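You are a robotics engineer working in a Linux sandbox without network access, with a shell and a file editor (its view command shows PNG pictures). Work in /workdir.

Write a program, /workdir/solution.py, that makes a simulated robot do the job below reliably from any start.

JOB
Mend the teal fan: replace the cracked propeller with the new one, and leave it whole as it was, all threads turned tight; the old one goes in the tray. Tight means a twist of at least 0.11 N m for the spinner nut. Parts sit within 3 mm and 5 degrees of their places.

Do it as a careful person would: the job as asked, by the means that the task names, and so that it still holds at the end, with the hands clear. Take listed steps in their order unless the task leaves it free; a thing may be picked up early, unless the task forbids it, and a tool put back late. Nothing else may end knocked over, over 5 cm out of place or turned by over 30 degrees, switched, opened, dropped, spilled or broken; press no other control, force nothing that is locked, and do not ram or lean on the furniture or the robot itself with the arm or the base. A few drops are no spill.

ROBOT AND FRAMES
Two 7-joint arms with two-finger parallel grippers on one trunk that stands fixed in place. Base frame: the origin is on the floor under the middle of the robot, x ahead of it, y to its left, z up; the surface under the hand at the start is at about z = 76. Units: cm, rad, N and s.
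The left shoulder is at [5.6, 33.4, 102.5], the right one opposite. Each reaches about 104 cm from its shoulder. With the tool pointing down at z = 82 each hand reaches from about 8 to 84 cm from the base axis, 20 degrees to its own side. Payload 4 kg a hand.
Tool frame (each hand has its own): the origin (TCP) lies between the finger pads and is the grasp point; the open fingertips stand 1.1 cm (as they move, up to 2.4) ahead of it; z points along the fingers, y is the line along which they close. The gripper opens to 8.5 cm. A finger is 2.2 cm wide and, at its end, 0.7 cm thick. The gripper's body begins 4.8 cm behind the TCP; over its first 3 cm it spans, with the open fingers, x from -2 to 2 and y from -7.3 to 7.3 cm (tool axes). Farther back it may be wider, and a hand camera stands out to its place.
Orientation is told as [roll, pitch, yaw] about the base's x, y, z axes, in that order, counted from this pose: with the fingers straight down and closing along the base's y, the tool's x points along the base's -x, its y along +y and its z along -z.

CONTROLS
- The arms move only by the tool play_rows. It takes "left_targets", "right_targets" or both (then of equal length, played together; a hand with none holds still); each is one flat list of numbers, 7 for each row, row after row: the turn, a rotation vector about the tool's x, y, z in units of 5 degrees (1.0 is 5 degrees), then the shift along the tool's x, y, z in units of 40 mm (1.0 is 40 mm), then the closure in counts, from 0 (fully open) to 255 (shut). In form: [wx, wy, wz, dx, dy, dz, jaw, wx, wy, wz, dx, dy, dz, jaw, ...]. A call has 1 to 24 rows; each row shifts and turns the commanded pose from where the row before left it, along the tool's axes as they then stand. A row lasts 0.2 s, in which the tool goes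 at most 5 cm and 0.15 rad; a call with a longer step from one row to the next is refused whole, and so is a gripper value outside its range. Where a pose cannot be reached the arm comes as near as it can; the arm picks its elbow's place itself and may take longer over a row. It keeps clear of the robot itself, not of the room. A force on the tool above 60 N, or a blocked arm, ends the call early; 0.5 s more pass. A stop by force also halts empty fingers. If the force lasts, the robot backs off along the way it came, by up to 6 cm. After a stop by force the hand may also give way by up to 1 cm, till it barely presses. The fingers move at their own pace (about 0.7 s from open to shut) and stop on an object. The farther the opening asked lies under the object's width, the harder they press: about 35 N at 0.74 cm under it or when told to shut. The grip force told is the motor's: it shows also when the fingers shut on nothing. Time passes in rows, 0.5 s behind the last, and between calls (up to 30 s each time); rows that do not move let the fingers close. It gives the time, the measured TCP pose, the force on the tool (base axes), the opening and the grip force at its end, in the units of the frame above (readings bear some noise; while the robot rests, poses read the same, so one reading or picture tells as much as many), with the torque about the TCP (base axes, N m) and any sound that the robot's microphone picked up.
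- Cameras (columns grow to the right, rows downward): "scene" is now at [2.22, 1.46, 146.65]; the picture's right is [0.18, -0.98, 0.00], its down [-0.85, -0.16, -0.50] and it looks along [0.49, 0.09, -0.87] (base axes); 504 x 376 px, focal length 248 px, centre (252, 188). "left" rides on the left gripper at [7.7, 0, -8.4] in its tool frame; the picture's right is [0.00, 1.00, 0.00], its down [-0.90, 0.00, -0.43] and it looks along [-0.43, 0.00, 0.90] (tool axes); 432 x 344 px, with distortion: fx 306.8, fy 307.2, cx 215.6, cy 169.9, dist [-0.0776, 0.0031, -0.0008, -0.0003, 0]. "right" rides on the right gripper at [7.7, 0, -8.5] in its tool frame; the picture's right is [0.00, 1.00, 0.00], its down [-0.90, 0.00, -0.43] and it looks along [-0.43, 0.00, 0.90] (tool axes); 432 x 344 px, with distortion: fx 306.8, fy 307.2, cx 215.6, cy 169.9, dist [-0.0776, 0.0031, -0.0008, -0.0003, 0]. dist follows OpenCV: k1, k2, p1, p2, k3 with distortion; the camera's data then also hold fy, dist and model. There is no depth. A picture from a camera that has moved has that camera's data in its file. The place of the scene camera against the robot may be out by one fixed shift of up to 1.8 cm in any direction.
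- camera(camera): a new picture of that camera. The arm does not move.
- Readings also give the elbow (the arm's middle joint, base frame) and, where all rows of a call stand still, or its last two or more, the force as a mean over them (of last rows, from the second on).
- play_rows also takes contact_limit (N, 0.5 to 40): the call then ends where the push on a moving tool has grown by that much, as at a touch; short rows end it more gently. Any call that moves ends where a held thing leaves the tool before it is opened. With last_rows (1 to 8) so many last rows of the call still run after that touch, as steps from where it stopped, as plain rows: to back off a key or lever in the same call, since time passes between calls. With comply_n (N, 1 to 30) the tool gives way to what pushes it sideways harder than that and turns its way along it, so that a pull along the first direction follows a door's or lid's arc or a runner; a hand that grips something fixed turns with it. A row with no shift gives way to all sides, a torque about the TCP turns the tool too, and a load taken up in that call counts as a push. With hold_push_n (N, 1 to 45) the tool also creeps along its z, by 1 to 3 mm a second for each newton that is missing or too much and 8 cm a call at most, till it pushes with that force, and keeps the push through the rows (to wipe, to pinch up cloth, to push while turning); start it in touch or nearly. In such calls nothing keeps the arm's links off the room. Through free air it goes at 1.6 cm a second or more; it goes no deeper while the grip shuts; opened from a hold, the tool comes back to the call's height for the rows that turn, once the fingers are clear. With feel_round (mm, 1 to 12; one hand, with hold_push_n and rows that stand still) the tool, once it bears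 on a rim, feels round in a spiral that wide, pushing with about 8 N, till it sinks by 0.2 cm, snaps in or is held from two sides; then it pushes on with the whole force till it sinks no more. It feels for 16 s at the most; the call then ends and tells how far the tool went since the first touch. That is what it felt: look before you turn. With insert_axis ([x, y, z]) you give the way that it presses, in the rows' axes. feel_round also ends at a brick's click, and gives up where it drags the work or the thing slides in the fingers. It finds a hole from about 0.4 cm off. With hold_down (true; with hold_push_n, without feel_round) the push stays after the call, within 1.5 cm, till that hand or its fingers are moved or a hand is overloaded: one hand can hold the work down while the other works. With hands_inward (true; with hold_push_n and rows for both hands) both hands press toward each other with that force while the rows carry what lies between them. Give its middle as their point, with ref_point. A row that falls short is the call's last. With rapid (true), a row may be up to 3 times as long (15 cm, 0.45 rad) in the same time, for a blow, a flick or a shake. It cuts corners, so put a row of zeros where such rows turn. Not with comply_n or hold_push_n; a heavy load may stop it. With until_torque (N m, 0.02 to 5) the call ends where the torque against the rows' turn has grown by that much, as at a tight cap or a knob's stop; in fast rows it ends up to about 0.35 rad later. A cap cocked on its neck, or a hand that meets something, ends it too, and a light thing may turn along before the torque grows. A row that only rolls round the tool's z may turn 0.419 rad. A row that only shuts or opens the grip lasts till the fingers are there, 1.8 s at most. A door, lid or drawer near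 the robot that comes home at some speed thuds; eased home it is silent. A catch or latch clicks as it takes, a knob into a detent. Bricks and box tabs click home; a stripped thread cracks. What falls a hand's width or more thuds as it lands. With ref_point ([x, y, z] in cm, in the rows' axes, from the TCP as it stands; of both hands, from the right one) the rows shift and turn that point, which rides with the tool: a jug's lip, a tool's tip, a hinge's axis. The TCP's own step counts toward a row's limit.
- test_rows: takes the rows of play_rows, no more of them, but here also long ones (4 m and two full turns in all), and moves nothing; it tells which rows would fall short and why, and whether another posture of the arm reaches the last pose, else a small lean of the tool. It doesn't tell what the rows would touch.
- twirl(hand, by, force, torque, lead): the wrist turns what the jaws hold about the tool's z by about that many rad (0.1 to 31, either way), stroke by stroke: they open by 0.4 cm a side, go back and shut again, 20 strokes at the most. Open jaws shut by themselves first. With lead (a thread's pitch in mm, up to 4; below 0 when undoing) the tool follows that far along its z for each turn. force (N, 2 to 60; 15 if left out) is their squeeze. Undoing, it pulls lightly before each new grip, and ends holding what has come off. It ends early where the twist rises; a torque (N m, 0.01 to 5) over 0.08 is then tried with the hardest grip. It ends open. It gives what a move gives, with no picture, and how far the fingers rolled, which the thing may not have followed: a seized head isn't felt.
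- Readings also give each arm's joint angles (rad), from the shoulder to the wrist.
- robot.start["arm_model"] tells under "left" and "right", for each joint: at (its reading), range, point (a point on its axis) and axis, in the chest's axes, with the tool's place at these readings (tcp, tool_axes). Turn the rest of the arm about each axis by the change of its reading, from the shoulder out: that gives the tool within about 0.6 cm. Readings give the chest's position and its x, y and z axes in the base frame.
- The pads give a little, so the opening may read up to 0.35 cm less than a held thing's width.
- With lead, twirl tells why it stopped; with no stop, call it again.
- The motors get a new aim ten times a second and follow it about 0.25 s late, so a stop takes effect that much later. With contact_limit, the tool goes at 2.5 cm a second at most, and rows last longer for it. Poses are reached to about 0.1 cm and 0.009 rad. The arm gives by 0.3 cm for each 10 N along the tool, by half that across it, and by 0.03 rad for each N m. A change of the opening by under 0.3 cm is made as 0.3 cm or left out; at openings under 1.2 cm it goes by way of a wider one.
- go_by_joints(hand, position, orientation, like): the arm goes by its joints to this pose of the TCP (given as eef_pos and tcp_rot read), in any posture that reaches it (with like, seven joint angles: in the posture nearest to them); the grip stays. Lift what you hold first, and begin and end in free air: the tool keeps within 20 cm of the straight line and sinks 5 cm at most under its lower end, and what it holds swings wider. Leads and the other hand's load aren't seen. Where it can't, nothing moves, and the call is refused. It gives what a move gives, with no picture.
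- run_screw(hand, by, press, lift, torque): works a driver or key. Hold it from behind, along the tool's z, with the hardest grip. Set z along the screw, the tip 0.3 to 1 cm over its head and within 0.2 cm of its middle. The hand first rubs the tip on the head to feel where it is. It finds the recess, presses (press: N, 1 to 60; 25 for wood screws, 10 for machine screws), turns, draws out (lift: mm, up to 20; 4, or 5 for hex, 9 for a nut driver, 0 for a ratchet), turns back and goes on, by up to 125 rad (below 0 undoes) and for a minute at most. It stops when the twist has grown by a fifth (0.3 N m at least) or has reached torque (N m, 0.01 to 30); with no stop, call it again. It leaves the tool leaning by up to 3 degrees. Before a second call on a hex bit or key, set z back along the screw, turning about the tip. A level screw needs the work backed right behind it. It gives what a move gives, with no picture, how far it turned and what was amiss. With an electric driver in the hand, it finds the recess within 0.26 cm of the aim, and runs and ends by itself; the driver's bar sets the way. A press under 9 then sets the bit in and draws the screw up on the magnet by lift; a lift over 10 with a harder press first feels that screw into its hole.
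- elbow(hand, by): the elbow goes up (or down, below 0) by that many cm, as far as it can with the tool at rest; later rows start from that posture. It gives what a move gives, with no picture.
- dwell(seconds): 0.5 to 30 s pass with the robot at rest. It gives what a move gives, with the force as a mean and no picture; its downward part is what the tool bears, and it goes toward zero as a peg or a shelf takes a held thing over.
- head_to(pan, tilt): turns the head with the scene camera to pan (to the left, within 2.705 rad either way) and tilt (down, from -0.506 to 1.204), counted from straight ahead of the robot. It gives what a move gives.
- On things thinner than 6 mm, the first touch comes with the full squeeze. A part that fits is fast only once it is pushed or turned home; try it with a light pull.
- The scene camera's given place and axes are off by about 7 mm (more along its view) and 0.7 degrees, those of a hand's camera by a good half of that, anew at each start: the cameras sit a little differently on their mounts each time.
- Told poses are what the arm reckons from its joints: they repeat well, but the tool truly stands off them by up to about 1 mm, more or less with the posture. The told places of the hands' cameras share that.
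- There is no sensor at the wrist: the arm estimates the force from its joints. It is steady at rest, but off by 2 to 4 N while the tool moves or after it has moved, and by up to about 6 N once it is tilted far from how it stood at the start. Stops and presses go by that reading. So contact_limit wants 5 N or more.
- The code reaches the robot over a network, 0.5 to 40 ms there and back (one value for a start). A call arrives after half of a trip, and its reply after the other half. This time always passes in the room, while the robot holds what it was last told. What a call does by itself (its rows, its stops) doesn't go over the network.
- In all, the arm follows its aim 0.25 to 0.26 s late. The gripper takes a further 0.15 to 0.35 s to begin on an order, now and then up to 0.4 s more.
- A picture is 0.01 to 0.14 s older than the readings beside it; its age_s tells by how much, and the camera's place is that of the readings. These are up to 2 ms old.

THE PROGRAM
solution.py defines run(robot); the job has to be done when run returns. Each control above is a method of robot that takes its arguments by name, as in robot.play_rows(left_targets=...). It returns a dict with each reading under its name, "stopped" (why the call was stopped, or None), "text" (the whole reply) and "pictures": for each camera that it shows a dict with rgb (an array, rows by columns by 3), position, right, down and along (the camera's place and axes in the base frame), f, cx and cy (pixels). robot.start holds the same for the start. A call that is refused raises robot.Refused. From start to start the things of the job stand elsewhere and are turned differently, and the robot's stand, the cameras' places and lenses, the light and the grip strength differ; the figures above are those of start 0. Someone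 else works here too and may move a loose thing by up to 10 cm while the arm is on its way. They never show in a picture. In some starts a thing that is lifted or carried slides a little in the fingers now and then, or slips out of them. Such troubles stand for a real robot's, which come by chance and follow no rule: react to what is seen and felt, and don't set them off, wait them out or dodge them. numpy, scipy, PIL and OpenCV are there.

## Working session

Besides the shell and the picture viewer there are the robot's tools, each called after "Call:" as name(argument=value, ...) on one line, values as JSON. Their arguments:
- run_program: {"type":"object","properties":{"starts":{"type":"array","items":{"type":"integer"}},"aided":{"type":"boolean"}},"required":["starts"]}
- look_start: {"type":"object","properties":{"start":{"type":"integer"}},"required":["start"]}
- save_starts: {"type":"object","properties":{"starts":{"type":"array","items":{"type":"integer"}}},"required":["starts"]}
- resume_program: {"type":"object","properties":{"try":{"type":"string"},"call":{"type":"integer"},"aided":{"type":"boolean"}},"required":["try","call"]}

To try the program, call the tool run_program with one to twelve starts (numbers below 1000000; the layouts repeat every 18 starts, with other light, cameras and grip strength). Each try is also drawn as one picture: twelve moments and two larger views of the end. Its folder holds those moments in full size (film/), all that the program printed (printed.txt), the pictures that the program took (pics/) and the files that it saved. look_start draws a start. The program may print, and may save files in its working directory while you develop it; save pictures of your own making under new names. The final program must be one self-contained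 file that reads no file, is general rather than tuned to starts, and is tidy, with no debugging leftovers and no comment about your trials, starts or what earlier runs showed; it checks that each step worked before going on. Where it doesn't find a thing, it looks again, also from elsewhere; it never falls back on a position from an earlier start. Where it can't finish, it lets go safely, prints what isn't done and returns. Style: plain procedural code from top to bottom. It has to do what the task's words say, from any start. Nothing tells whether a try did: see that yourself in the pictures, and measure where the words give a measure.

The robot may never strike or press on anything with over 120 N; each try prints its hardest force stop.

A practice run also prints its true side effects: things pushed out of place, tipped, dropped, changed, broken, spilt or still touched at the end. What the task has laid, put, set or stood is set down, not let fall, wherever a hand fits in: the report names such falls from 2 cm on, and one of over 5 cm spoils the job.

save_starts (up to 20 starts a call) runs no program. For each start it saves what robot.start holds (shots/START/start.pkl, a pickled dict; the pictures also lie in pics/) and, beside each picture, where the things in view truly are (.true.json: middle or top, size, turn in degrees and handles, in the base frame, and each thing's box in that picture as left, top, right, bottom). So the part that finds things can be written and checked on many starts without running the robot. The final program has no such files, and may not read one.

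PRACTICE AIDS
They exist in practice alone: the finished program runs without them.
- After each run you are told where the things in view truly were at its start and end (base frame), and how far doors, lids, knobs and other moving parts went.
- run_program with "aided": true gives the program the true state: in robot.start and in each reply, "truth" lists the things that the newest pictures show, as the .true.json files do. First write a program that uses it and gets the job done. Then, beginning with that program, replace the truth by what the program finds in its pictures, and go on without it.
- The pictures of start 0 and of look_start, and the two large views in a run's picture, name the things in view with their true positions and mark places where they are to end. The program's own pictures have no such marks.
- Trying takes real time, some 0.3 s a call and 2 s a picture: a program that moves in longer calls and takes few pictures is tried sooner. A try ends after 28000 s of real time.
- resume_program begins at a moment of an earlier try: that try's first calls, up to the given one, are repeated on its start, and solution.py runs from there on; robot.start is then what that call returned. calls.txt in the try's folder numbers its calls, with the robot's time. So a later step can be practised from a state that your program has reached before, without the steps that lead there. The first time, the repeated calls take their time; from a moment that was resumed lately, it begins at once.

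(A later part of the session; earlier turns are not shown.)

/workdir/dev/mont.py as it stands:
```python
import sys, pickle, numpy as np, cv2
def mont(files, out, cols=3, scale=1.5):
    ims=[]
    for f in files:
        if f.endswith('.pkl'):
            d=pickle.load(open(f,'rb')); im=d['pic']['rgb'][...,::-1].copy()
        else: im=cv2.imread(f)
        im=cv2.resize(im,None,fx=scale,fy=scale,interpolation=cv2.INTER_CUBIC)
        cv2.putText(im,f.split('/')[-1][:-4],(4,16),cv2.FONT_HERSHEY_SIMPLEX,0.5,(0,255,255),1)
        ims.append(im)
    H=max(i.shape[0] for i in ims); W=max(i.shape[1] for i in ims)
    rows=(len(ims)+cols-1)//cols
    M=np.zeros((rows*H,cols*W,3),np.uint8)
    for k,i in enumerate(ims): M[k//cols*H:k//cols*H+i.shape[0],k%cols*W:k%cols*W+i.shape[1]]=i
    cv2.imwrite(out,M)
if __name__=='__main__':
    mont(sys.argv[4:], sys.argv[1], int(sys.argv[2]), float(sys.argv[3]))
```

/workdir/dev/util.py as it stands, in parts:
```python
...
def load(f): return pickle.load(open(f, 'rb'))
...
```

```bash
cd /workdir; cut -c1-260 runs/017_start0/printed.txt | head -190
```

```text
[0s #0] STEP get_bearings []
    [23s #18] calibrate left [ 0.22  0.2  -0.61] [-0.17  0.2   0.16] score 0.7 fan [38.82  3.56] 7.25 err [-0.02 -0.12] 0.2 tilt 0
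    [47s #31] calibrate right [ 0.44 -0.04  0.5 ] [-0.1   0.03 -0.51] score 0.69 fan [38.9   3.55] 7.22 err [ 0.07 -0.13] 0.2 tilt 0
    [53s #33] pin_down new propeller 016_right_find score 0.87 pose [ 42.08 -24.38  76.  ] err [0.01 0.02 0.  ] yawerr -0.0 tilt 0
    [59s #37] free_place dome [ 39.5  -50.95]
[59s #37] STEP take_off ['far clip']
    [66s #41] pin_down far clip 019_right_reach_for score 0.73 pose [51.53  5.22 92.3 ] err [ 0.13 -0.08 -0.  ] yawerr 0.0 tilt 0
    [71s #45] look_in_hand 020_right_look_in_hand score 0.68 slid 0.10 in hand [-0.17  0.06  2.73] pose [51.43  5.17 92.3 ] err [ 0.03 -0.13 -0.  ] yawerr 0.0 tilt 0
    [76s #46] play_rows right [51.58, 5.2, 97.27] [-0.001, 0.004, -3.014] w 1.87 F [-0.4, 0.3, -1.4] heard: pop 
    [76s #46] free_place far clip [ 60.   -17.95]
    [87s #51] play_rows right [60.18, -17.85, 78.67] [-0.001, 0.002, -3.014] w 1.87 F [0.2, 0.2, 0.8] stopped in row 14 (right hand): touch 
    [90s #54] pin_down far clip 021_right_set_down score 0.72 pose [ 60.13 -17.8   76.  ] err [0.03 0.   0.  ] yawerr 0.0 tilt 0
[90s #54] STEP take_off ['right clip']
    [97s #59] pin_down right clip 022_right_reach_for score 0.77 pose [34.03 -8.18 92.3 ] err [ 0.03 -0.08 -0.  ] yawerr 0.0 tilt 0
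    [103s #63] look_in_hand 023_right_look_in_hand score 0.63 slid 0.05 in hand [-0.05  0.07  2.81] pose [34.05 -8.23 92.3 ] err [ 0.05 -0.13 -0.  ] yawerr 0.0 tilt 0
    [107s #64] play_rows right [34.06, -8.2, 97.37] [0.002, 0.0, -1.971] w 1.83 F [-0.5, -0.8, -1.4] heard: pop 
    [107s #64] free_place right clip [ 58.5  -25.95]
    [118s #69] play_rows right [58.37, -25.79, 78.78] [0.002, 0.0, -1.964] w 1.83 F [-0.5, 0.5, 0.8] stopped in row 14 (right hand): touch 
    [121s #72] pin_down right clip 024_right_set_down score 0.74 pose [ 58.46 -25.85  76.  ] err [ 0.06 -0.15  0.  ] yawerr 0.0 tilt 0
[121s #72] STEP take_off ['left clip']
    [129s #77] pin_down left clip 025_right_reach_for score 0.71 pose [31.32 13.67 92.3 ] err [ 0.22 -0.03 -0.  ] yawerr 0.0 tilt 0
    [135s #81] look_in_hand 026_right_look_in_hand score 0.69 slid 0.03 in hand [-0.08  0.11  2.84] pose [31.34 13.69 92.3 ] err [ 0.14 -0.11  0.  ] yawerr 0.0 tilt 0
    [139s #82] play_rows right [31.31, 13.7, 97.34] [-0.002, 0.0, -0.918] w 1.83 F [-0.9, 0.0, -1.0] heard: pop 
    [139s #82] free_place left clip [ 54.   -35.95]
    [152s #87] play_rows right [53.86, -35.94, 78.8] [0.002, 0.0, -0.918] w 1.83 F [-0.6, 0.2, 1.1] stopped in row 14 (right hand): touch 
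    [155s #90] pin_down left clip 027_right_set_down score 0.77 pose [ 53.93 -35.99  76.  ] err [ 0.03 -0.09  0.  ] yawerr 0.0 tilt 0
[155s #90] STEP take_off ['dome']
    [163s #94] pin_down dome 028_right_reach_for score 0.67 pose [38.93  3.52 91.78] err [ 0.1  -0.16  0.08] yawerr -0.1 tilt 0
    [169s #98] look_in_hand 029_right_look_in_hand score 0.59 slid 0.08 in hand [0.03 0.07 6.41] pose [38.94  3.44 91.79] err [ 0.1  -0.14  0.09] yawerr 0.0 tilt 0
    [171s #99] free_place dome [ 39.5  -50.95]
    [184s #104] play_rows right [39.57, -50.91, 82.41] [0.0, -0.003, -3.019] w 4.41 F [-1.2, 0.4, 1.1] stopped in row 13 (right hand): touch 
    [187s #107] pin_down dome 030_right_set_down score 0.84 pose [ 39.6  -50.97  76.  ] err [ 0.06 -0.05  0.1 ] yawerr -0.0 tilt 0
[187s #107] STEP unscrew ['spinner nut']
    [198s #112] measure_fan right 032_right_measure_fan score 0.59 fan [38.93  3.56] 6.90 err [ 0.1  -0.13] -0.1 tilt 0
    [204s #116] pin_down spinner nut 033_right_reach_for score 0.72 pose [39.04  3.66 92.2 ] err [ 0.14 -0.04  0.  ] yawerr 0.0 tilt 0
    [270s #119] twirl right [38.89, 3.63, 95.6] [-0.016, 0.004, 1.253] w 5.03 F [-0.1, -0.2, 0.3] fingers rolled: -13.09 | strokes: 5 STOP=None
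    [342s #120] twirl right [38.92, 3.62, 95.91] [-0.007, 0.0, 1.262] w 4.99 F [0.0, -0.3, 0.9] fingers rolled: -12.566 | strokes: 5 STOP=None
    [412s #121] twirl right [38.93, 3.57, 96.74] [0.0, -0.005, 1.257] w 3.28 F [0.2, -1.0, -0.1] fingers rolled: -12.566 | strokes: 5 | stopped: it has come off its thread and is still held STOP=it has come off its thread and is still 
    [413s #122] free_place spinner nut [ 66.   -24.95]
    [429s #128] play_rows right [66.18, -24.88, 79.27] [0.0, -0.007, -2.4] w 3.28 F [-1.1, 0.5, 0.8] stopped in row 12 (right hand): touch 
    [432s #131] pin_down spinner nut 034_right_set_down score 0.8 pose [ 66.32 -24.87  76.  ] err [ 0.12 -0.07  0.  ] yawerr 0.0 tilt 0
[432s #131] STEP scrap ['cracked propeller']
    [439s #135] find_tray [38.   34.75 79.4   0.    0.    0.  ] true [[37.8, 34.9, 77.7]]
    [446s #139] measure_fan left 037_left_measure_fan score 0.62 fan [38.87  3.56] 6.95 err [ 0.04 -0.13] -0.1 tilt 0
    [452s #143] pin_down cracked propeller 038_left_reach_for score 0.69 pose [38.88  3.53 89.22] err [ 0.05 -0.12  0.02] yawerr 0.0 tilt 0
    [459s #147] look_in_hand 039_left_look_in_hand score 0.59 slid 0.03 in hand [-0.04  0.06  4.25] pose [38.85  3.55 89.22] err [ 0.1  -0.11  0.02] yawerr 1.0 tilt 0
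    [474s #153] play_rows left [38.08, 34.8, 80.66] [-0.003, 0.004, 2.402] w 3.71 F [0.6, -0.3, 0.2] stopped in row 13 (left hand): touch 
    [477s #156] pin_down cracked propeller 040_left_set_down score 0.76 pose [37.98 34.81 76.4 ] err [ 0.04 -0.05  0.  ] yawerr -1.0 tilt 0
    [482s #159] find_tray [38.   34.75 79.4   0.    0.    0.  ] true [[37.8, 34.9, 77.7]]
[485s #160] STEP put_on ['new propeller']
    [493s #164] measure_fan right 043_right_measure_fan score 0.73 fan [38.93  3.54] 6.92 err [ 0.1  -0.14] -0.1 tilt 0
    [500s #168] pin_down new propeller 044_right_reach_for score 0.86 pose [ 42.12 -24.4   76.  ] err [0.06 0.   0.  ] yawerr -0.0 tilt 0
    [506s #172] look_in_hand 045_right_look_in_hand score 0.74 slid 0.11 in hand [-0.02  0.08  4.26] pose [ 42.18 -24.49  76.  ] err [ 0.02 -0.09  0.  ] yawerr 0.0 tilt 0
    [514s #177] look_in_hand 046_right_look_in_hand score 0.79 slid 0.03 in hand [-0.05  0.07  4.26] pose [38.91  3.5  95.67] err [ 0.06 -0.07 -0.03] yawerr 0.1 tilt 0
    [521s #179] play_rows right [38.93, 3.6, 93.46] [0.0, 0.002, -2.246] w 3.67 F [0.0, -1.1, 1.0] stopped in row 24 (right hand): touch 
    [521s #179] lower_onto new propeller off [ 0.03 -0.01 -0.02]
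    [533s #186] measure_fan right 048_right_measure_fan score 0.57 fan [38.92  3.55] 6.93 err [ 0.08 -0.13] -0.1 tilt 0
    [533s #186] check_on_fan new propeller score 0.75 off [ 0.06 -0.02 -0.03] pose [38.98  3.54 89.19] err [ 0.02 -0.04 -0.01] yawerr -0.0 tilt 0
[533s #186] STEP screw_on ['spinner nut']
    [540s #190] pin_down spinner nut 049_right_reach_for score 0.81 pose [ 66.29 -24.86  76.  ] err [ 0.09 -0.06  0.  ] yawerr 0.0 tilt 0
    [546s #194] look_in_hand 050_right_look_in_hand score 0.76 slid 0.09 in hand [0.02 0.05 3.01] pose [ 66.36 -24.91  76.  ] err [ 0.16 -0.01  0.  ] yawerr 0.0 tilt 0
    [554s #199] look_in_hand 051_right_look_in_hand score 0.71 slid 0.03 in hand [-0.01  0.07  3.01] pose [38.95  3.49 95.59] err [ 0.15 -0.01 -0.01] yawerr 0.0 tilt 0
    [559s #201] play_rows right [38.97, 3.67, 95.98] [0.003, 0.002, -2.401] w 3.28 F [0.6, -0.1, -0.5] stopped in row 13 (right hand): touch 
    [559s #201] lower_onto spinner nut off [0.1  0.06 0.02]
    [624s #202] twirl right [38.92, 3.62, 95.71] [-0.005, 0.019, 2.447] w 4.91 F [0.2, -0.3, 0.4] fingers rolled: 13.998 | strokes: 6 STOP=None
    [690s #203] twirl right [38.93, 3.65, 95.46] [-0.007, 0.002, 1.012] w 4.91 F [0.3, 0.3, -1.1] fingers rolled: 13.998 | strokes: 6 STOP=None
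    [746s #204] twirl right [38.88, 3.7, 95.3] [-0.002, 0.007, 1.761] w 4.91 F [0.4, -0.5, 1.2] fingers rolled: 9.285 | strokes: 5 | stopped: the twist at the wrist rose to the torque asked for STOP=the twist at the wrist rose to the torqu
    [758s #205] twirl right [38.88, 3.67, 95.33] [-0.004, 0.007, 1.677] w 4.95 F [0.0, 0.7, 0.1] fingers rolled: 0.035 | strokes: 2 | stopped: the twist at the wrist rose to the torque asked for STOP=the twist at the wrist rose to the torqu
    [769s #212] measure_fan right 053_right_measure_fan score 0.56 fan [38.91  3.55] 6.50 err [ 0.08 -0.14] -0.5 tilt 0
    [769s #212] check_on_fan spinner nut score 0.73 off [-0.02  0.02 -0.13] pose [38.9   3.57 92.07] err [-0.   -0.13 -0.13] yawerr 0.0 tilt 0
[769s #212] STEP put_on ['dome']
    [776s #216] measure_fan right 055_right_measure_fan score 0.56 fan [38.91  3.56] 6.53 err [ 0.07 -0.13] -0.5 tilt 0
    [784s #220] pin_down dome 056_right_reach_for score 0.87 pose [ 39.6  -50.92  76.  ] err [ 0.06 -0.    0.1 ] yawerr -0.0 tilt 0
    [790s #224] look_in_hand 057_right_look_in_hand score 0.69 slid 0.04 in hand [-0.04  0.01  6.34] pose [ 39.61 -50.95  75.98] err [ 0.07 -0.03  0.08] yawerr -0.1 tilt 0
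    [799s #229] look_in_hand 058_right_look_in_hand score 0.57 slid 0.41 in hand [-0.07  0.11  6.74] pose [38.99  3.44 95.03] err [ 0.05 -0.13  0.23] yawerr -0.5 tilt 0
Setback: the dome has slid in the fingers
    [799s #229] free_place dome [ 39.5  -50.95]
    [812s #234] play_rows right [39.59, -50.91, 82.89] [0.005, 0.009, -3.018] w 4.37 F [0.2, -0.3, -2.1] stopped in row 12 (right hand): touch 
    [815s #237] pin_down dome 059_right_set_down score 0.84 pose [ 39.58 -50.93  76.  ] err [ 0.03 -0.01  0.1 ] yawerr -0.1 tilt 0
    [826s #242] measure_fan right 061_right_measure_fan score 0.6 fan [38.93  3.54] 6.49 err [ 0.09 -0.15] -0.5 tilt 0
    [833s #246] pin_down dome 062_right_reach_for score 0.87 pose [ 39.57 -50.91  76.  ] err [0.01 0.01 0.1 ] yawerr -0.2 tilt 0
    [840s #250] look_in_hand 063_right_look_in_hand score 0.69 slid 0.08 in hand [-0.08  0.05  6.39] pose [ 39.58 -50.99  75.99] err [ 0.03 -0.07  0.09] yawerr -0.3 tilt 0
    [849s #255] look_in_hand 064_right_look_in_hand score 0.59 slid 0.58 in hand [-0.12  0.1   6.96] pose [38.92  3.49 94.82] err [ 0.08 -0.24  0.32] yawerr 0.2 tilt 1
Setback: the dome has slid in the fingers
    [849s #255] free_place dome [ 39.5  -50.95]
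    [862s #260] play_rows right [39.64, -50.82, 82.98] [0.0, 0.009, -3.016] w 4.41 F [0.1, 0.2, -0.6] stopped in row 13 (right hand): touch 
    [865s #263] pin_down dome 065_right_set_down score 0.86 pose [ 39.6  -50.82  76.  ] err [ 0.07 -0.04  0.1 ] yawerr -0.4 tilt 0
    [876s #268] measure_fan right 067_right_measure_fan score 0.59 fan [38.91  3.54] 6.55 err [ 0.07 -0.15] -0.4 tilt 0
    [883s #272] pin_down dome 068_right_reach_for score 0.86 pose [ 39.6  -50.79  76.  ] err [ 0.07 -0.01  0.1 ] yawerr -0.4 tilt 0
    [890s #276] look_in_hand 069_right_look_in_hand score 0.69 slid 0.09 in hand [-0.1   0.02  6.44] pose [ 39.61 -50.87  75.96] err [-0.02 -0.09  0.06] yawerr -0.4 tilt 0
    [899s #281] look_in_hand 070_right_look_in_hand score 0.59 slid 0.05 in hand [-0.1   0.07  6.42] pose [38.98  3.5  95.42] err [ 0.04 -0.08  0.12] yawerr -0.4 tilt 0
    [905s #283] play_rows right [39.03, 3.67, 98.21] [0.0, 0.002, -3.025] w 4.41 F [0.4, -0.7, 1.0] stopped in row 19 (right hand): touch 
    [905s #283] lower_onto dome off [0.05 0.06 0.01]
    [915s #289] measure_fan right 072_right_measure_fan score 0.74 fan [38.96  3.62] 6.65 err [ 0.12 -0.07] -0.3 tilt 0
    [915s #289] check_on_fan dome score 0.84 off [-0.   -0.02  0.01] pose [38.96  3.6  91.79] err [ 0.12 -0.08  0.09] yawerr -0.3 tilt 0
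[915s #289] STEP click_on ['far clip']
    [923s #293] pin_down far clip 073_right_reach_for score 0.71 pose [ 60.11 -17.79  76.  ] err [0.01 0.01 0.  ] yawerr 0.0 tilt 0
    [929s #297] look_in_hand 074_right_look_in_hand score 0.61 slid 0.05 in hand [0.03 0.02 2.79] pose [ 60.11 -17.84  76.  ] err [ 0.01 -0.14  0.  ] yawerr 0.0 tilt 1
    [936s #302] look_in_hand 075_right_look_in_hand score 0.72 slid 0.07 in hand [-0.02  0.06  2.79] pose [51.54  5.01 95.46] err [ 0.04 -0.19 -0.04] yawerr 0.0 tilt 0
    [940s #304] play_rows right [51.61, 5.12, 96.13] [-0.003, -0.001, -3.018] w 1.87 F [-0.5, -1.1, 1.0] stopped in row 9 (right hand): touch 
    [950s #305] play_rows right [51.85, 4.17, 95.21] [-0.007, 0.025, -3.025] w 1.87 F [14.0, 1.9, 6.3] the right tool went since the first touch: [0.32, -0.93, 0.0] 
    [950s #305] lower_onto far clip off [ 0.31 -0.96 -0.06]
    [955s #306] play_rows right [51.81, 4.15, 95.09] [-0.012, 0.032, -3.025] w 1.87 F [10.1, -2.1, 20.8] heard: snap 
Setback: the right hand fell short of [52.  4. 99.]
    [962s #312] pin_down far clip 076_right_reach_for score 0.66 pose [51.88  4.32 92.3 ] err [-0.02 -0.08  0.  ] yawerr 0.0 tilt 0
    [963s #314] pin_down far clip 077_right_reach_for score 0.73 pose [51.94  4.27 92.3 ] err [ 0.04 -0.13  0.  ] yawerr 0.0 tilt 0
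    [969s #318] look_in_hand 078_right_look_in_hand score 0.66 slid 0.08 in hand [-0.1   0.07  2.82] pose [51.87  4.23 92.3 ] err [-0.03 -0.17  0.  ] yawerr 0.0 tilt 0
Setback: the right hand fell short of [52.  4. 94.]
Setback: the right hand fell short of [ 52.   4. 101.]
    [978s #321] free_place far clip [ 60.5  -17.45]
    [982s #323] play_rows right [63.33, -18.31, 102.14] [-0.016, 0.112, -3.045] w 1.87 F [0.6, 0.1, 0.4] heard: pop | stopped in row 4 (right hand): the force on the tool passed its limit at 72 N (the readings are from after the stop); the commanded pose is no
Setback: the right hand was stopped: stopped in row 4 (right hand): the force on the tool passed its limit at 72 N (the readings are from after the stop); the commanded pose is now the measured one
    [983s #324] free_place far clip [ 60.5  -17.45]
    [984s #325] play_rows right [62.78, -17.95, 97.93] [-0.019, 0.087, -3.032] w 1.87 F [2.4, 0.9, 2.6] stopped in row 4 (right hand): the force on the tool passed its limit at 83 N (the readings are from after the stop); the commanded pose is now the measured
Setback: the right hand was stopped: stopped in row 4 (right hand): the force on the tool passed its limit at 83 N (the readings are from after the stop); the commanded pose is now the measured one
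    [988s #327] free_place far clip [ 60.5  -17.45]
    [990s #328] play_rows right [62.23, -17.88, 98.14] [-0.035, 0.063, -3.023] w 1.87 F [-0.5, 1.3, 2.6] stopped in row 4 (right hand): the force on the tool passed its limit at 89 N (the readings are from after the stop); the commanded pose is now the measure
Setback: the right hand was stopped: stopped in row 4 (right hand): the force on the tool passed its limit at 89 N (the readings are from after the stop); the commanded pose is now the measured one
    [994s #330] free_place far clip [ 60.5  -17.45]
    [995s #331] play_rows right [61.83, -17.8, 98.16] [-0.031, 0.066, -3.023] w 1.87 F [-1.4, -1.6, 4.3] stopped in row 4 (right hand): the force on the tool passed its limit at 84 N (the readings are from after the stop); the commanded pose is now the measure
Setback: the right hand was stopped: stopped in row 4 (right hand): the force on the tool passed its limit at 84 N (the readings are from after the stop); the commanded pose is now the measured one
[997s #332] STEP recover []
    [999s #333] free_place far clip [ 60.5  -17.45]
    [1001s #334] play_rows right [61.68, -17.71, 98.13] [-0.037, 0.061, -3.023] w 1.87 F [-1.6, -1.6, 4.8] stopped in row 4 (right hand): the force on the tool passed its limit at 81 N (the readings are from after the stop); the commanded pose is now the measu
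Setback: the right hand was stopped: stopped in row 4 (right hand): the force on the tool passed its limit at 81 N (the readings are from after the stop); the commanded pose is now the measured one
    [1005s #336] free_place far clip [ 60.5  -17.45]
    [1006s #337] play_rows right [61.57, -17.78, 98.15] [-0.031, 0.063, -3.023] w 1.87 F [0.4, -0.4, 4.4] stopped in row 4 (right hand): the force on the tool passed its limit at 90 N (the readings are from after the stop); the commanded pose is now the measur
Setback: the right hand was stopped: stopped in row 4 (right hand): the force on the tool passed its limit at 90 N (the readings are from after the stop); the commanded pose is now the measured one
    [1010s #339] free_place far clip [ 60.5  -17.45]
    [1012s #340] play_rows right [61.55, -17.69, 98.14] [-0.035, 0.054, -3.019] w 1.87 F [-0.1, -1.0, 5.0] stopped in row 4 (right hand): the force on the tool passed its limit at 68 N (the readings are from after the stop); the commanded pose is now the measu
Setback: the right hand was stopped: stopped in row 4 (right hand): the force on the tool passed its limit at 68 N (the readings are from after the stop); the commanded pose is now the measured one
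    [1016s #342] free_place far clip [ 60.5  -17.45]
    [1017s #343] play_rows right [61.52, -17.74, 98.15] [-0.033, 0.056, -3.019] w 1.83 F [-1.2, 0.6, 5.3] stopped in row 4 (right hand): the force on the tool passed its limit at 79 N (the readings are from after the stop); the commanded pose is now the measur
Setback: the right hand was stopped: stopped in row 4 (right hand): the force on the tool passed its limit at 79 N (the readings are from after the stop); the commanded pose is now the measured one
    [1021s #345] free_place far clip [ 60.5  -17.45]
    [1022s #346] play_rows right [61.5, -17.76, 98.16] [-0.03, 0.058, -3.021] w 1.83 F [-2.5, -1.3, 5.1] stopped in row 4 (right hand): the force on the tool passed its limit at 90 N (the readings are from after the stop); the commanded pose is now the measure
Setback: the right hand was stopped: stopped in row 4 (right hand): the force on the tool passed its limit at 90 N (the readings are from after the stop); the commanded pose is now the measured one
    [1026s #348] free_place far clip [ 60.5  -17.45]
    [1028s #349] play_rows right [61.46, -17.8, 98.11] [-0.035, 0.049, -3.021] w 1.83 F [-1.4, -0.6, 4.2] stopped in row 4 (right hand): the force on the tool passed its limit at 69 N (the readings are from after the stop); the commanded pose is now the measur
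Setback: the right hand was stopped: stopped in row 4 (right hand): the force on the tool passed its limit at 69 N (the readings are from after the stop); the commanded pose is now the measured one
    [1032s #351] free_place far clip [ 60.5  -17.45]
    [1033s #352] play_rows right [61.54, -17.77, 98.12] [-0.037, 0.057, -3.019] w 1.83 F [-0.8, -0.2, 4.4] stopped in row 4 (right hand): the force on the tool passed its limit at 68 N (the readings are from after the stop); the commanded pose is now the measu
Setback: the right hand was stopped: stopped in row 4 (right hand): the force on the tool passed its limit at 68 N (the readings are from after the stop); the commanded pose is now the measured one
[1034s #353] STEP withdraw []
Not done: click on the far clip; click on the right clip; click on the left clip; check the closed fan
```

View /workdir/runs/017_start0/film.png

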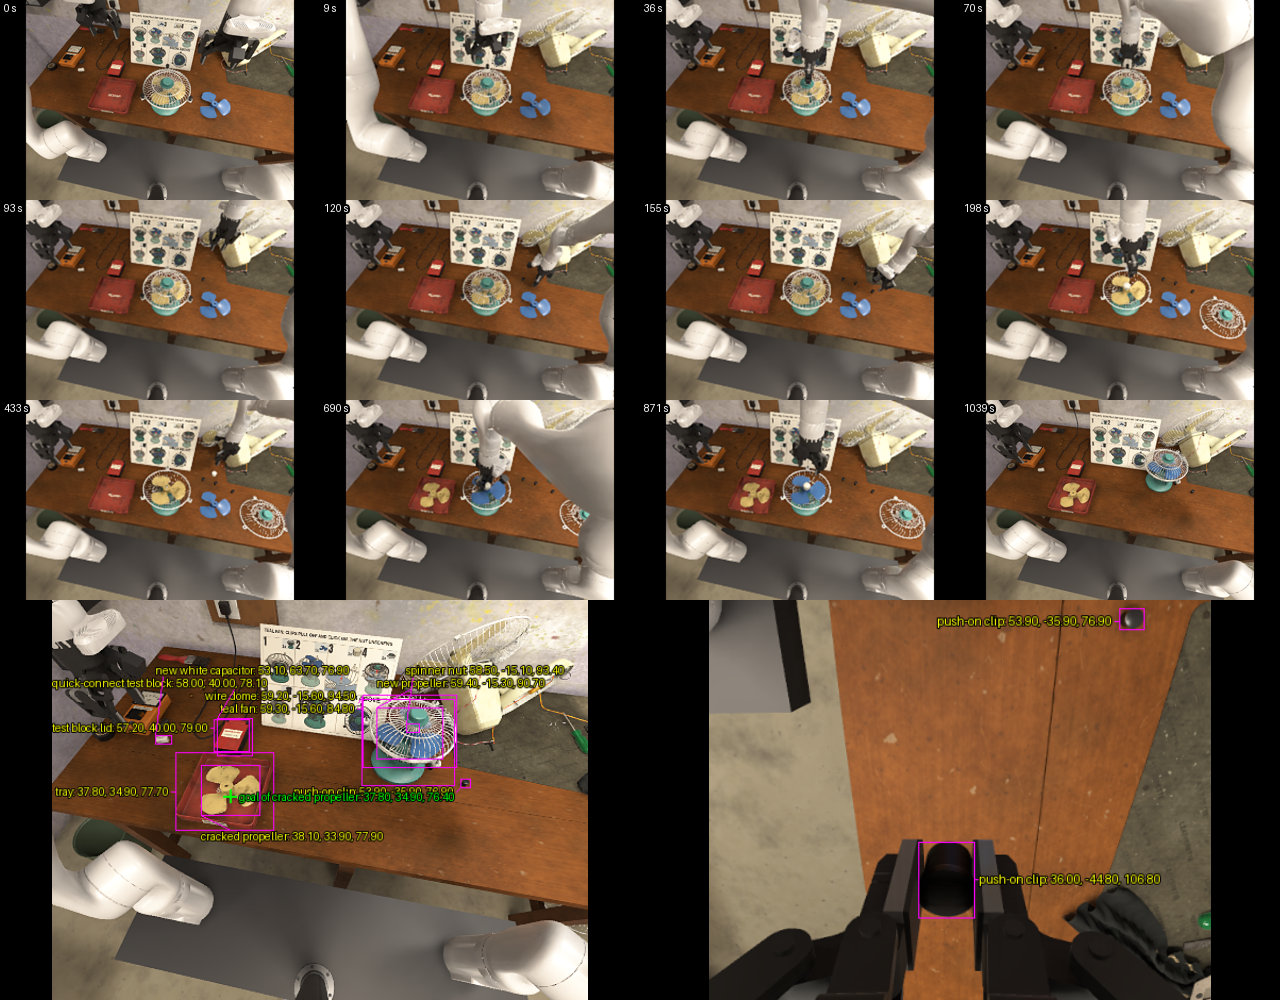

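```bash
cd /workdir; sed -n 300,326p runs/017_start0/calls.txt | cut -c1-400; ls runs/017_start0 | head -20; echo; grep -n "click_on" -A22 runs/017_start5/printed.txt | cut -c1-330 | head -60
```

```text
300 934.8 s play_rows
301 936.1 s play_rows
302 936.1 s camera
303 937.6 s play_rows
304 940.0 s play_rows
305 950.1 s play_rows
306 954.6 s play_rows
307 956.2 s play_rows
308 957.9 s play_rows
309 960.2 s play_rows
310 960.9 s play_rows
311 962.1 s play_rows
312 962.1 s camera
313 963.3 s play_rows
314 963.3 s camera
315 964.5 s play_rows
316 967.3 s play_rows
317 968.6 s play_rows
318 968.6 s camera
319 973.3 s play_rows
320 976.2 s play_rows
321 978.1 s play_rows
322 980.5 s play_rows
323 981.7 s play_rows
324 983.2 s dwell
325 984.5 s play_rows
326 986.0 s dwell
001_scene_sight_fan.pkl
002_scene_sight.pkl
003_scene_sight.pkl
004_left_calibrate.pkl
005_left_calibrate.pkl
006_left_calibrate.pkl
007_left_calibrate.pkl
008_left_calibrate.pkl
009_left_calibrate.pkl
010_right_calibrate.pkl
011_right_calibrate.pkl
012_right_calibrate.pkl
013_right_calibrate.pkl
014_right_calibrate.pkl
015_right_calibrate.pkl
016_right_find.pkl
017_right_survey_table.pkl
018_right_survey_table.pkl
019_right_reach_for.pkl
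020_right_look_in_hand.pkl

89:[853s #255] STEP click_on ['far clip']
90-    [861s #259] pin_down far clip 064_right_reach_for score 0.71 pose [ 65.3  -31.42  76.  ] err [-0.   -0.02  0.  ] yawerr 0.0 tilt 0
91-    [867s #263] look_in_hand 065_right_look_in_hand score 0.64 slid 0.04 in hand [ 0.01 -0.04  2.85] pose [ 65.3  -31.38  76.  ] err [-0.    0.02  0.  ] yawerr 0.0 tilt 0
92-    [875s #268] look_in_hand 066_right_look_in_hand score 0.71 slid 0.07 in hand [-0.02  0.02  2.85] pose [59.17 -5.05 95.53] err [-0.03  0.05  0.03] yawerr 0.0 tilt 0
93-    [880s #270] play_rows right [59.22, -4.94, 95.34] [-0.002, -0.002, -2.867] w 1.88 F [-1.1, -0.7, 0.4] stopped in row 17 (right hand): touch 
94-    [880s #270] lower_onto far clip off [-0.02 -0.04  0.01]
95-    [890s #272] play_rows right [59.57, -4.82, 95.04] [-0.009, 0.023, -2.868] w 1.82 F [-2.9, -1.9, 25.5] heard: snap 
96-Setback: the right hand fell short of [59. -5. 93.]
97-Setback: the right hand fell short of [ 60.  -5. 101.]
98-    [895s #274] free_place far clip [ 66.   -30.94]
99-    [899s #276] play_rows right [67.66, -32.13, 102.58] [0.018, 0.078, -2.875] w 1.85 F [0.4, -1.1, -1.7] heard: pop | stopped in row 4 (right hand): the force on the tool passed its limit at 69 N (the readings are from after the stop); the commanded pose is now the measured one 
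100-Setback: the right hand was stopped: stopped in row 4 (right hand): the force on the tool passed its limit at 69 N (the readings are from after the stop); the commanded pose is now the measured one
101-    [900s #277] free_place far clip [ 66.   -30.94]
102-    [903s #279] play_rows right [66.48, -31.02, 97.57] [-0.003, 0.04, -2.86] w 1.85 F [-3.7, 0.6, 3.4] stopped in row 5 (right hand): the force on the tool passed its limit at 82 N (the readings are from after the stop); the commanded pose is now the measured one 
103-Setback: the right hand was stopped: stopped in row 5 (right hand): the force on the tool passed its limit at 82 N (the readings are from after the stop); the commanded pose is now the measured one
104-    [907s #281] free_place far clip [ 66.   -30.94]
105-    [909s #282] play_rows right [66.44, -31.0, 97.53] [-0.014, 0.047, -2.855] w 1.85 F [-0.8, 0.3, 0.4] stopped in row 5 (right hand): the force on the tool passed its limit at 84 N (the readings are from after the stop); the commanded pose is now the measured one 
106-Setback: the right hand was stopped: stopped in row 5 (right hand): the force on the tool passed its limit at 84 N (the readings are from after the stop); the commanded pose is now the measured one
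107-    [913s #284] free_place far clip [ 66.   -30.94]
108-    [914s #285] play_rows right [66.55, -30.99, 97.57] [-0.007, 0.063, -2.855] w 1.85 F [-0.6, -0.5, 3.5] stopped in row 5 (right hand): the force on the tool passed its limit at 70 N (the readings are from after the stop); the commanded pose is now the measured one 
109-Setback: the right hand was stopped: stopped in row 5 (right hand): the force on the tool passed its limit at 70 N (the readings are from after the stop); the commanded pose is now the measured one
110-    [919s #287] free_place far clip [ 66.   -30.94]
111-    [920s #288] play_rows right [66.59, -31.11, 97.59] [-0.009, 0.065, -2.857] w 1.85 F [-3.3, -0.5, 4.7] stopped in row 5 (right hand): the force on the tool passed its limit at 103 N (the readings are from after the stop); the commanded pose is now the measured one 
```

```bash
cd /workdir; for s in 5 10 15; do echo == $s; grep -n "Setback\|slid\|calibrate\|lower_onto\|check_on\|twirl" runs/017_start$s/printed.txt | cut -c1-220 | head -48; done
```

```text
== 5
2:    [22s #18] calibrate left [ 0.41 -0.29  0.08] [-0.04  0.16  0.03] score 0.68 fan [46.84 -8.04] 15.86 err [ 0.07 -0.07] -0.1 tilt 0
3:    [48s #31] calibrate right [-0.36 -0.14 -0.26] [0.05 0.14 0.01] score 0.7 fan [46.82 -7.94] 15.83 err [0.05 0.03] -0.2 tilt 0
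8:    [73s #45] look_in_hand 020_right_look_in_hand score 0.66 slid 0.25 in hand [0.2  0.07 2.78] pose [59.33 -4.5  92.3 ] err [0.23 0.   0.  ] yawerr 0.0 tilt 0
15:    [104s #63] look_in_hand 023_right_look_in_hand score 0.65 slid 0.13 in hand [-0.13  0.04  2.81] pose [ 43.76 -20.41  92.3 ] err [ 0.06 -0.11 -0.  ] yawerr 0.0 tilt 0
22:    [136s #81] look_in_hand 026_right_look_in_hand score 0.75 slid 0.10 in hand [-0.04 -0.01  2.79] pose [37.78  0.8  92.3 ] err [ 0.08 -0.1  -0.  ] yawerr 0.0 tilt 0
29:    [170s #98] look_in_hand 029_right_look_in_hand score 0.6 slid 0.05 in hand [-0.06 -0.    6.26] pose [46.81 -7.98 91.79] err [ 0.04 -0.01  0.09] yawerr -0.4 tilt 0
36:    [272s #119] twirl right [46.83, -7.97, 95.64] [0.021, -0.002, 1.087] w 5.08 F [-1.7, 1.0, -3.7] fingers rolled: -12.915 | strokes: 5 STOP=None
37:    [343s #120] twirl right [46.82, -7.92, 96.02] [0.002, 0.0, 1.082] w 5.05 F [0.6, -1.2, -1.8] fingers rolled: -12.566 | strokes: 5 STOP=None
38:    [412s #121] twirl right [46.86, -8.01, 96.87] [0.014, -0.003, 1.086] w 3.33 F [-1.5, 1.2, -0.6] fingers rolled: -12.566 | strokes: 5 | stopped: it has come off its thread and is still held STOP=it has come off its
46:    [458s #147] look_in_hand 039_left_look_in_hand score 0.6 slid 0.05 in hand [0.05 0.04 4.19] pose [46.88 -8.04 89.22] err [ 0.08 -0.07  0.02] yawerr 0.0 tilt 0
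53:    [506s #172] look_in_hand 045_right_look_in_hand score 0.78 slid 0.08 in hand [-0.08 -0.01  4.28] pose [ 46.71 -39.67  76.  ] err [-0.08  0.09  0.  ] yawerr 1.0 tilt 0
54:    [514s #177] look_in_hand 046_right_look_in_hand score 0.81 slid 0.03 in hand [-0.11 -0.01  4.28] pose [46.81 -7.93 95.68] err [-0.03 -0.02 -0.02] yawerr 1.2 tilt 0
56:    [521s #179] lower_onto new propeller off [-0.02 -0.05  0.02]
58:    [533s #186] check_on_fan new propeller score 0.75 off [ 0.08  0.03 -0.01] pose [46.89 -7.85 89.21] err [-0.05  0.16  0.01] yawerr 1.0 tilt 0
61:    [546s #194] look_in_hand 050_right_look_in_hand score 0.73 slid 0.04 in hand [ 0.04 -0.01  3.04] pose [ 34.66 -49.75  76.  ] err [0.06 0.05 0.  ] yawerr 0.0 tilt 0
62:    [555s #199] look_in_hand 051_right_look_in_hand score 0.69 slid 0.04 in hand [ 0.02 -0.04  3.04] pose [46.8  -7.83 95.65] err [ 0.1   0.17 -0.05] yawerr 0.0 tilt 0
64:    [560s #201] lower_onto spinner nut off [ 0.09  0.06 -0.01]
65:    [625s #202] twirl right [46.85, -7.94, 95.93] [-0.012, -0.011, 2.45] w 5.02 F [0.0, -0.5, -1.3] fingers rolled: 13.998 | strokes: 6 STOP=None
66:    [690s #203] twirl right [46.82, -7.98, 95.88] [-0.004, -0.024, 1.021] w 4.88 F [-1.1, 0.5, -1.8] fingers rolled: 13.998 | strokes: 6 STOP=None
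67:    [751s #204] twirl right [46.59, -7.95, 96.82] [-0.017, -0.013, 1.729] w 0.0 F [1.1, -1.3, -0.9] fingers rolled: 9.355 | strokes: 4 | stopped: the grip shut on nothing STOP=the grip shut on nothing
68:    [753s #205] twirl right [46.59, -7.95, 96.82] [-0.017, -0.013, 1.729] w 0.0 F [1.2, -1.3, -0.8] fingers rolled: 0.0 | strokes: 0 | stopped: the jaws are shut, and hold nothing STOP=the jaws are shut, and hold noth
69:    [755s #206] twirl right [46.59, -7.95, 96.82] [-0.017, -0.013, 1.729] w 0.0 F [1.1, -1.3, -0.8] fingers rolled: 0.0 | strokes: 0 | stopped: the jaws are shut, and hold nothing STOP=the jaws are shut, and hold noth
70:    [757s #207] twirl right [46.59, -7.95, 96.82] [-0.017, -0.013, 1.729] w 0.0 F [1.1, -1.3, -0.8] fingers rolled: 0.0 | strokes: 0 | stopped: the jaws are shut, and hold nothing STOP=the jaws are shut, and hold noth
71:    [759s #208] twirl right [46.59, -7.95, 96.82] [-0.017, -0.013, 1.729] w 0.0 F [1.2, -1.3, -0.9] fingers rolled: 0.0 | strokes: 0 | stopped: the jaws are shut, and hold nothing STOP=the jaws are shut, and hold noth
72:    [761s #209] twirl right [46.59, -7.95, 96.82] [-0.017, -0.013, 1.729] w 0.0 F [1.1, -1.4, -0.8] fingers rolled: 0.0 | strokes: 0 | stopped: the jaws are shut, and hold nothing STOP=the jaws are shut, and hold noth
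74:    [773s #216] check_on_fan spinner nut score 0.76 off [ 0.    0.02 -0.1 ] pose [46.87 -7.87 92.1 ] err [ 0.07  0.13 -0.1 ] yawerr 0.0 tilt 0
75:Setback: the spinner nut doesn't get tight
77:    [795s #223] twirl right [46.88, -7.9, 95.19] [0.0, -0.005, -2.512] w 4.92 F [-1.8, 0.7, -0.5] fingers rolled: 0.035 | strokes: 2 | stopped: the twist at the wrist rose to the torque asked for STOP=the twist at the
79:    [806s #230] check_on_fan spinner nut score 0.76 off [-0.    0.03 -0.09] pose [46.81 -7.87 92.11] err [ 0.01  0.13 -0.09] yawerr 0.0 tilt 0
83:    [828s #242] look_in_hand 060_right_look_in_hand score 0.71 slid 0.03 in hand [ 0.04 -0.03  6.43] pose [ 47.04 -66.04  76.  ] err [0.07 0.02 0.1 ] yawerr -0.3 tilt 0
84:    [837s #247] look_in_hand 061_right_look_in_hand score 0.6 slid 0.06 in hand [0.01 0.02 6.41] pose [46.89 -7.96 95.38] err [ 0.04 -0.05  0.18] yawerr 0.6 tilt 0
86:    [843s #249] lower_onto dome off [ 0.07 -0.01  0.02]
88:    [853s #255] check_on_fan dome score 0.87 off [-0.   -0.    0.03] pose [46.86 -7.88 91.81] err [0.01 0.03 0.11] yawerr 0.6 tilt 0
91:    [867s #263] look_in_hand 065_right_look_in_hand score 0.64 slid 0.04 in hand [ 0.01 -0.04  2.85] pose [ 65.3  -31.38  76.  ] err [-0.    0.02  0.  ] yawerr 0.0 tilt 0
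92:    [875s #268] look_in_hand 066_right_look_in_hand score 0.71 slid 0.07 in hand [-0.02  0.02  2.85] pose [59.17 -5.05 95.53] err [-0.03  0.05  0.03] yawerr 0.0 tilt 0
94:    [880s #270] lower_onto far clip off [-0.02 -0.04  0.01]
96:Setback: the right hand fell short of [59. -5. 93.]
97:Setback: the right hand fell short of [ 60.  -5. 101.]
100:Setback: the right hand was stopped: stopped in row 4 (right hand): the force on the tool passed its limit at 69 N (the readings are from after the stop); the commanded pose is now the measured one
103:Setback: the right hand was stopped: stopped in row 5 (right hand): the force on the tool passed its limit at 82 N (the readings are from after the stop); the commanded pose is now the measured one
106:Setback: the right hand was stopped: stopped in row 5 (right hand): the force on the tool passed its limit at 84 N (the readings are from after the stop); the commanded pose is now the measured one
109:Setback: the right hand was stopped: stopped in row 5 (right hand): the force on the tool passed its limit at 70 N (the readings are from after the stop); the commanded pose is now the measured one
112:Setback: the right hand was stopped: stopped in row 5 (right hand): the force on the tool passed its limit at 103 N (the readings are from after the stop); the commanded pose is now the measured one
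116:Setback: the right hand was stopped: stopped in row 5 (right hand): the force on the tool passed its limit at 87 N (the readings are from after the stop); the commanded pose is now the measured one
119:Setback: the right hand was stopped: stopped in row 5 (right hand): the force on the tool passed its limit at 68 N (the readings are from after the stop); the commanded pose is now the measured one
122:Setback: the right hand was stopped: stopped in row 5 (right hand): the force on the tool passed its limit at 76 N (the readings are from after the stop); the commanded pose is now the measured one
125:Setback: the right hand was stopped: stopped in row 5 (right hand): the force on the tool passed its limit at 70 N (the readings are from after the stop); the commanded pose is now the measured one
128:Setback: the right hand was stopped: stopped in row 5 (right hand): the force on the tool passed its limit at 69 N (the readings are from after the stop); the commanded pose is now the measured one
== 10
2:    [28s #19] calibrate left [-0.09  0.18 -0.19] [0.16 0.38 0.29] score 0.67 fan [ 34.94 -12.81] -20.74 err [ 0.05 -0.06] 0.3 tilt 0
3:    [52s #32] calibrate right [-0.02  0.13 -0.68] [-0.03  0.21 -0.16] score 0.69 fan [ 34.97 -12.85] -20.70 err [ 0.08 -0.1 ] 0.3 tilt 0
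8:    [76s #46] look_in_hand 020_right_look_in_hand score 0.7 slid 0.09 in hand [-0.1   0.02  2.83] pose [ 46.76 -17.33  92.3 ] err [-0.04  0.07  0.  ] yawerr 0.0 tilt 0
15:    [107s #64] look_in_hand 023_right_look_in_hand score 0.59 slid 0.12 in hand [0.03 0.05 2.81] pose [ 25.22 -20.78  92.3 ] err [ 0.12  0.02 -0.  ] yawerr 0.0 tilt 0
22:    [139s #82] look_in_hand 026_right_look_in_hand score 0.7 slid 0.08 in hand [-0.09 -0.01  2.79] pose [33.03 -0.38 92.3 ] err [ 0.03 -0.08  0.  ] yawerr 0.0 tilt 0
29:    [172s #99] look_in_hand 029_right_look_in_hand score 0.59 slid 0.06 in hand [0.04 0.05 6.24] pose [ 34.96 -12.95  91.83] err [0.06 0.   0.13] yawerr 0.0 tilt 0
36:    [288s #120] twirl right [34.94, -12.81, 95.47] [0.012, -0.007, -0.975] w 5.08 F [1.3, 0.7, 2.1] fingers rolled: -13.998 | strokes: 6 STOP=None
37:    [364s #121] twirl right [34.94, -12.88, 95.86] [0.007, -0.021, 0.461] w 5.0 F [-0.3, 0.1, 1.2] fingers rolled: -13.998 | strokes: 6 STOP=None
38:    [419s #122] twirl right [34.91, -12.91, 96.53] [-0.014, -0.023, 1.508] w 3.28 F [1.7, 0.9, 1.5] fingers rolled: -10.472 | strokes: 4 | stopped: it has come off its thread and is still held STOP=it has come off its
46:    [466s #148] look_in_hand 039_left_look_in_hand score 0.54 slid 0.01 in hand [-0.02 -0.02  4.2 ] pose [ 34.92 -12.88  89.22] err [ 0.02 -0.01  0.02] yawerr 0.0 tilt 0
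50:Setback: the tray isn't to be seen
52:Setback: the tray isn't to be seen
54:Setback: the tray isn't to be seen
56:Setback: the tray isn't to be seen
58:Setback: the tray isn't to be seen
60:Setback: the tray isn't to be seen
62:Setback: the tray isn't to be seen
== 15
2:    [22s #18] calibrate left [-0.26 -0.34  0.05] [-0.08  0.19  0.12] score 0.64 fan [50.57 -3.62] 1.84 err [-0.06  0.02] -0.2 tilt 0
3:    [47s #31] calibrate right [ 0.03 -0.23 -0.11] [-0.09 -0.08 -0.39] score 0.61 fan [50.59 -3.73] 1.86 err [-0.04 -0.1 ] -0.1 tilt 0
8:    [71s #45] look_in_hand 020_right_look_in_hand score 0.63 slid 0.06 in hand [0.01 0.1  2.84] pose [63.26 -3.34 92.3 ] err [-0.04 -0.14  0.  ] yawerr 0.0 tilt 0
15:    [102s #63] look_in_hand 023_right_look_in_hand score 0.62 slid 0.20 in hand [-0.13 -0.18  2.79] pose [ 44.43 -14.89  92.3 ] err [-0.27  0.01 -0.  ] yawerr 0.0 tilt 0
22:    [140s #82] look_in_hand 026_right_look_in_hand score 0.73 slid 0.05 in hand [-0.    0.03  2.76] pose [44.03  7.02 92.3 ] err [ 0.03 -0.08 -0.  ] yawerr 0.0 tilt 0
29:    [179s #100] look_in_hand 029_right_look_in_hand score 0.57 slid 0.10 in hand [-0.03  0.07  6.28] pose [50.6  -3.87 91.83] err [-0.03 -0.04  0.13] yawerr -0.4 tilt 0
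36:    [281s #121] twirl right [50.62, -3.65, 95.54] [-0.012, 0.005, 0.916] w 5.02 F [0.2, -1.3, -2.4] fingers rolled: -12.741 | strokes: 5 STOP=None
37:    [354s #122] twirl right [50.63, -3.66, 95.85] [-0.007, -0.002, 0.743] w 4.9 F [0.5, 0.2, -1.4] fingers rolled: -12.392 | strokes: 5 STOP=None
38:    [426s #123] twirl right [50.63, -3.7, 96.13] [0.0, -0.002, 0.74] w 4.9 F [-0.6, -0.8, -2.0] fingers rolled: -12.566 | strokes: 5 STOP=None
39:    [445s #124] twirl right [50.67, -3.67, 96.67] [0.0, -0.004, 0.74] w 3.27 F [2.5, -2.3, -1.4] fingers rolled: -3.142 | strokes: 2 | stopped: it has come off its thread and is still held STOP=it has come off its thr
47:    [493s #150] look_in_hand 039_left_look_in_hand score 0.54 slid 0.04 in hand [-0.02  0.03  4.28] pose [50.58 -3.7  89.22] err [-0.03  0.03  0.02] yawerr -1.0 tilt 0
51:Setback: the tray isn't to be seen
53:Setback: the tray isn't to be seen
55:Setback: the tray isn't to be seen
57:Setback: the tray isn't to be seen
59:Setback: the tray isn't to be seen
61:Setback: the tray isn't to be seen
63:Setback: the tray isn't to be seen
```

```bash
cd /workdir; cat dev/util.py; cat > dev/t4.py <<'E'
import sys,pickle,numpy as np,cv2
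sys.path.insert(0,'/workdir/dev')
from main import *
ims=[]
for f in ['runs/017_start0/075_right_look_in_hand.pkl','runs/017_start5/066_right_look_in_hand.pkl']:
    d=pickle.load(open('/workdir/'+f,'rb'))
    im=np.array(d['pic']['rgb'])[150:330,126:306]
    ims.append(cv2.resize(im,None,fx=4,fy=4,interpolation=cv2.INTER_CUBIC))
cv2.imwrite('/workdir/v/a.png',np.hstack(ims)[...,::-1])
E
python3 dev/t4.py; python3 dev/mont.py v/b.png 3 1 runs/017_start10/041*.pkl runs/017_start15/041*.pkl runs/017_start0/041*.pkl runs/017_start10/042*.pkl runs/017_start15/017*.pkl runs/017_start15/018*.pkl
```

```text
import pickle, json, time, glob, sys
from main import *
import main
def load(f): return pickle.load(open(f, 'rb'))
def axis(truth, names=('teal fan', 'wire dome')):
    f = [t for n in names for t in truth if t['name'] == n][0]; a = np.radians(f['yaw'] + 90)
    return np.array(f['centre'][:2]) - 0.97 * heading(a), a
def hubof(truth, name):
    f = [t for t in truth if t['name'] == name][0]; a = np.radians(f['yaw'])
    return np.array(f['centre'][:2]) - level_turn(a) @ [0.97, 0.05], a
def draw(view, outline, pose, k=3, box=None):
    im = cv2.resize(view['picture']['rgb'].astype(np.uint8)[..., ::-1].copy(), None, fx=k, fy=k, interpolation=cv2.INTER_CUBIC)
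    P = outline[:, :3] @ Rotation.from_euler('zyx', pose[:2:-1]).as_matrix().T + pose[:3]
    uv = project(view, P)[0]
    for u in uv: cv2.circle(im, (int(((u[0] + .5) * k - .5) * 16), int(((u[1] + .5) * k - .5) * 16)), 18, (0, 0, 255), -1, cv2.LINE_AA, 4)
    if box:
        c = ((uv.mean(0) + .5) * k).astype(int); im = cv2.copyMakeBorder(im, box, box, box, box, 0)[c[1]:c[1] + 2 * box, c[0]:c[0] + 2 * box]
    return im
np.set_printoptions(precision=2, suppress=True, linewidth=200)
```

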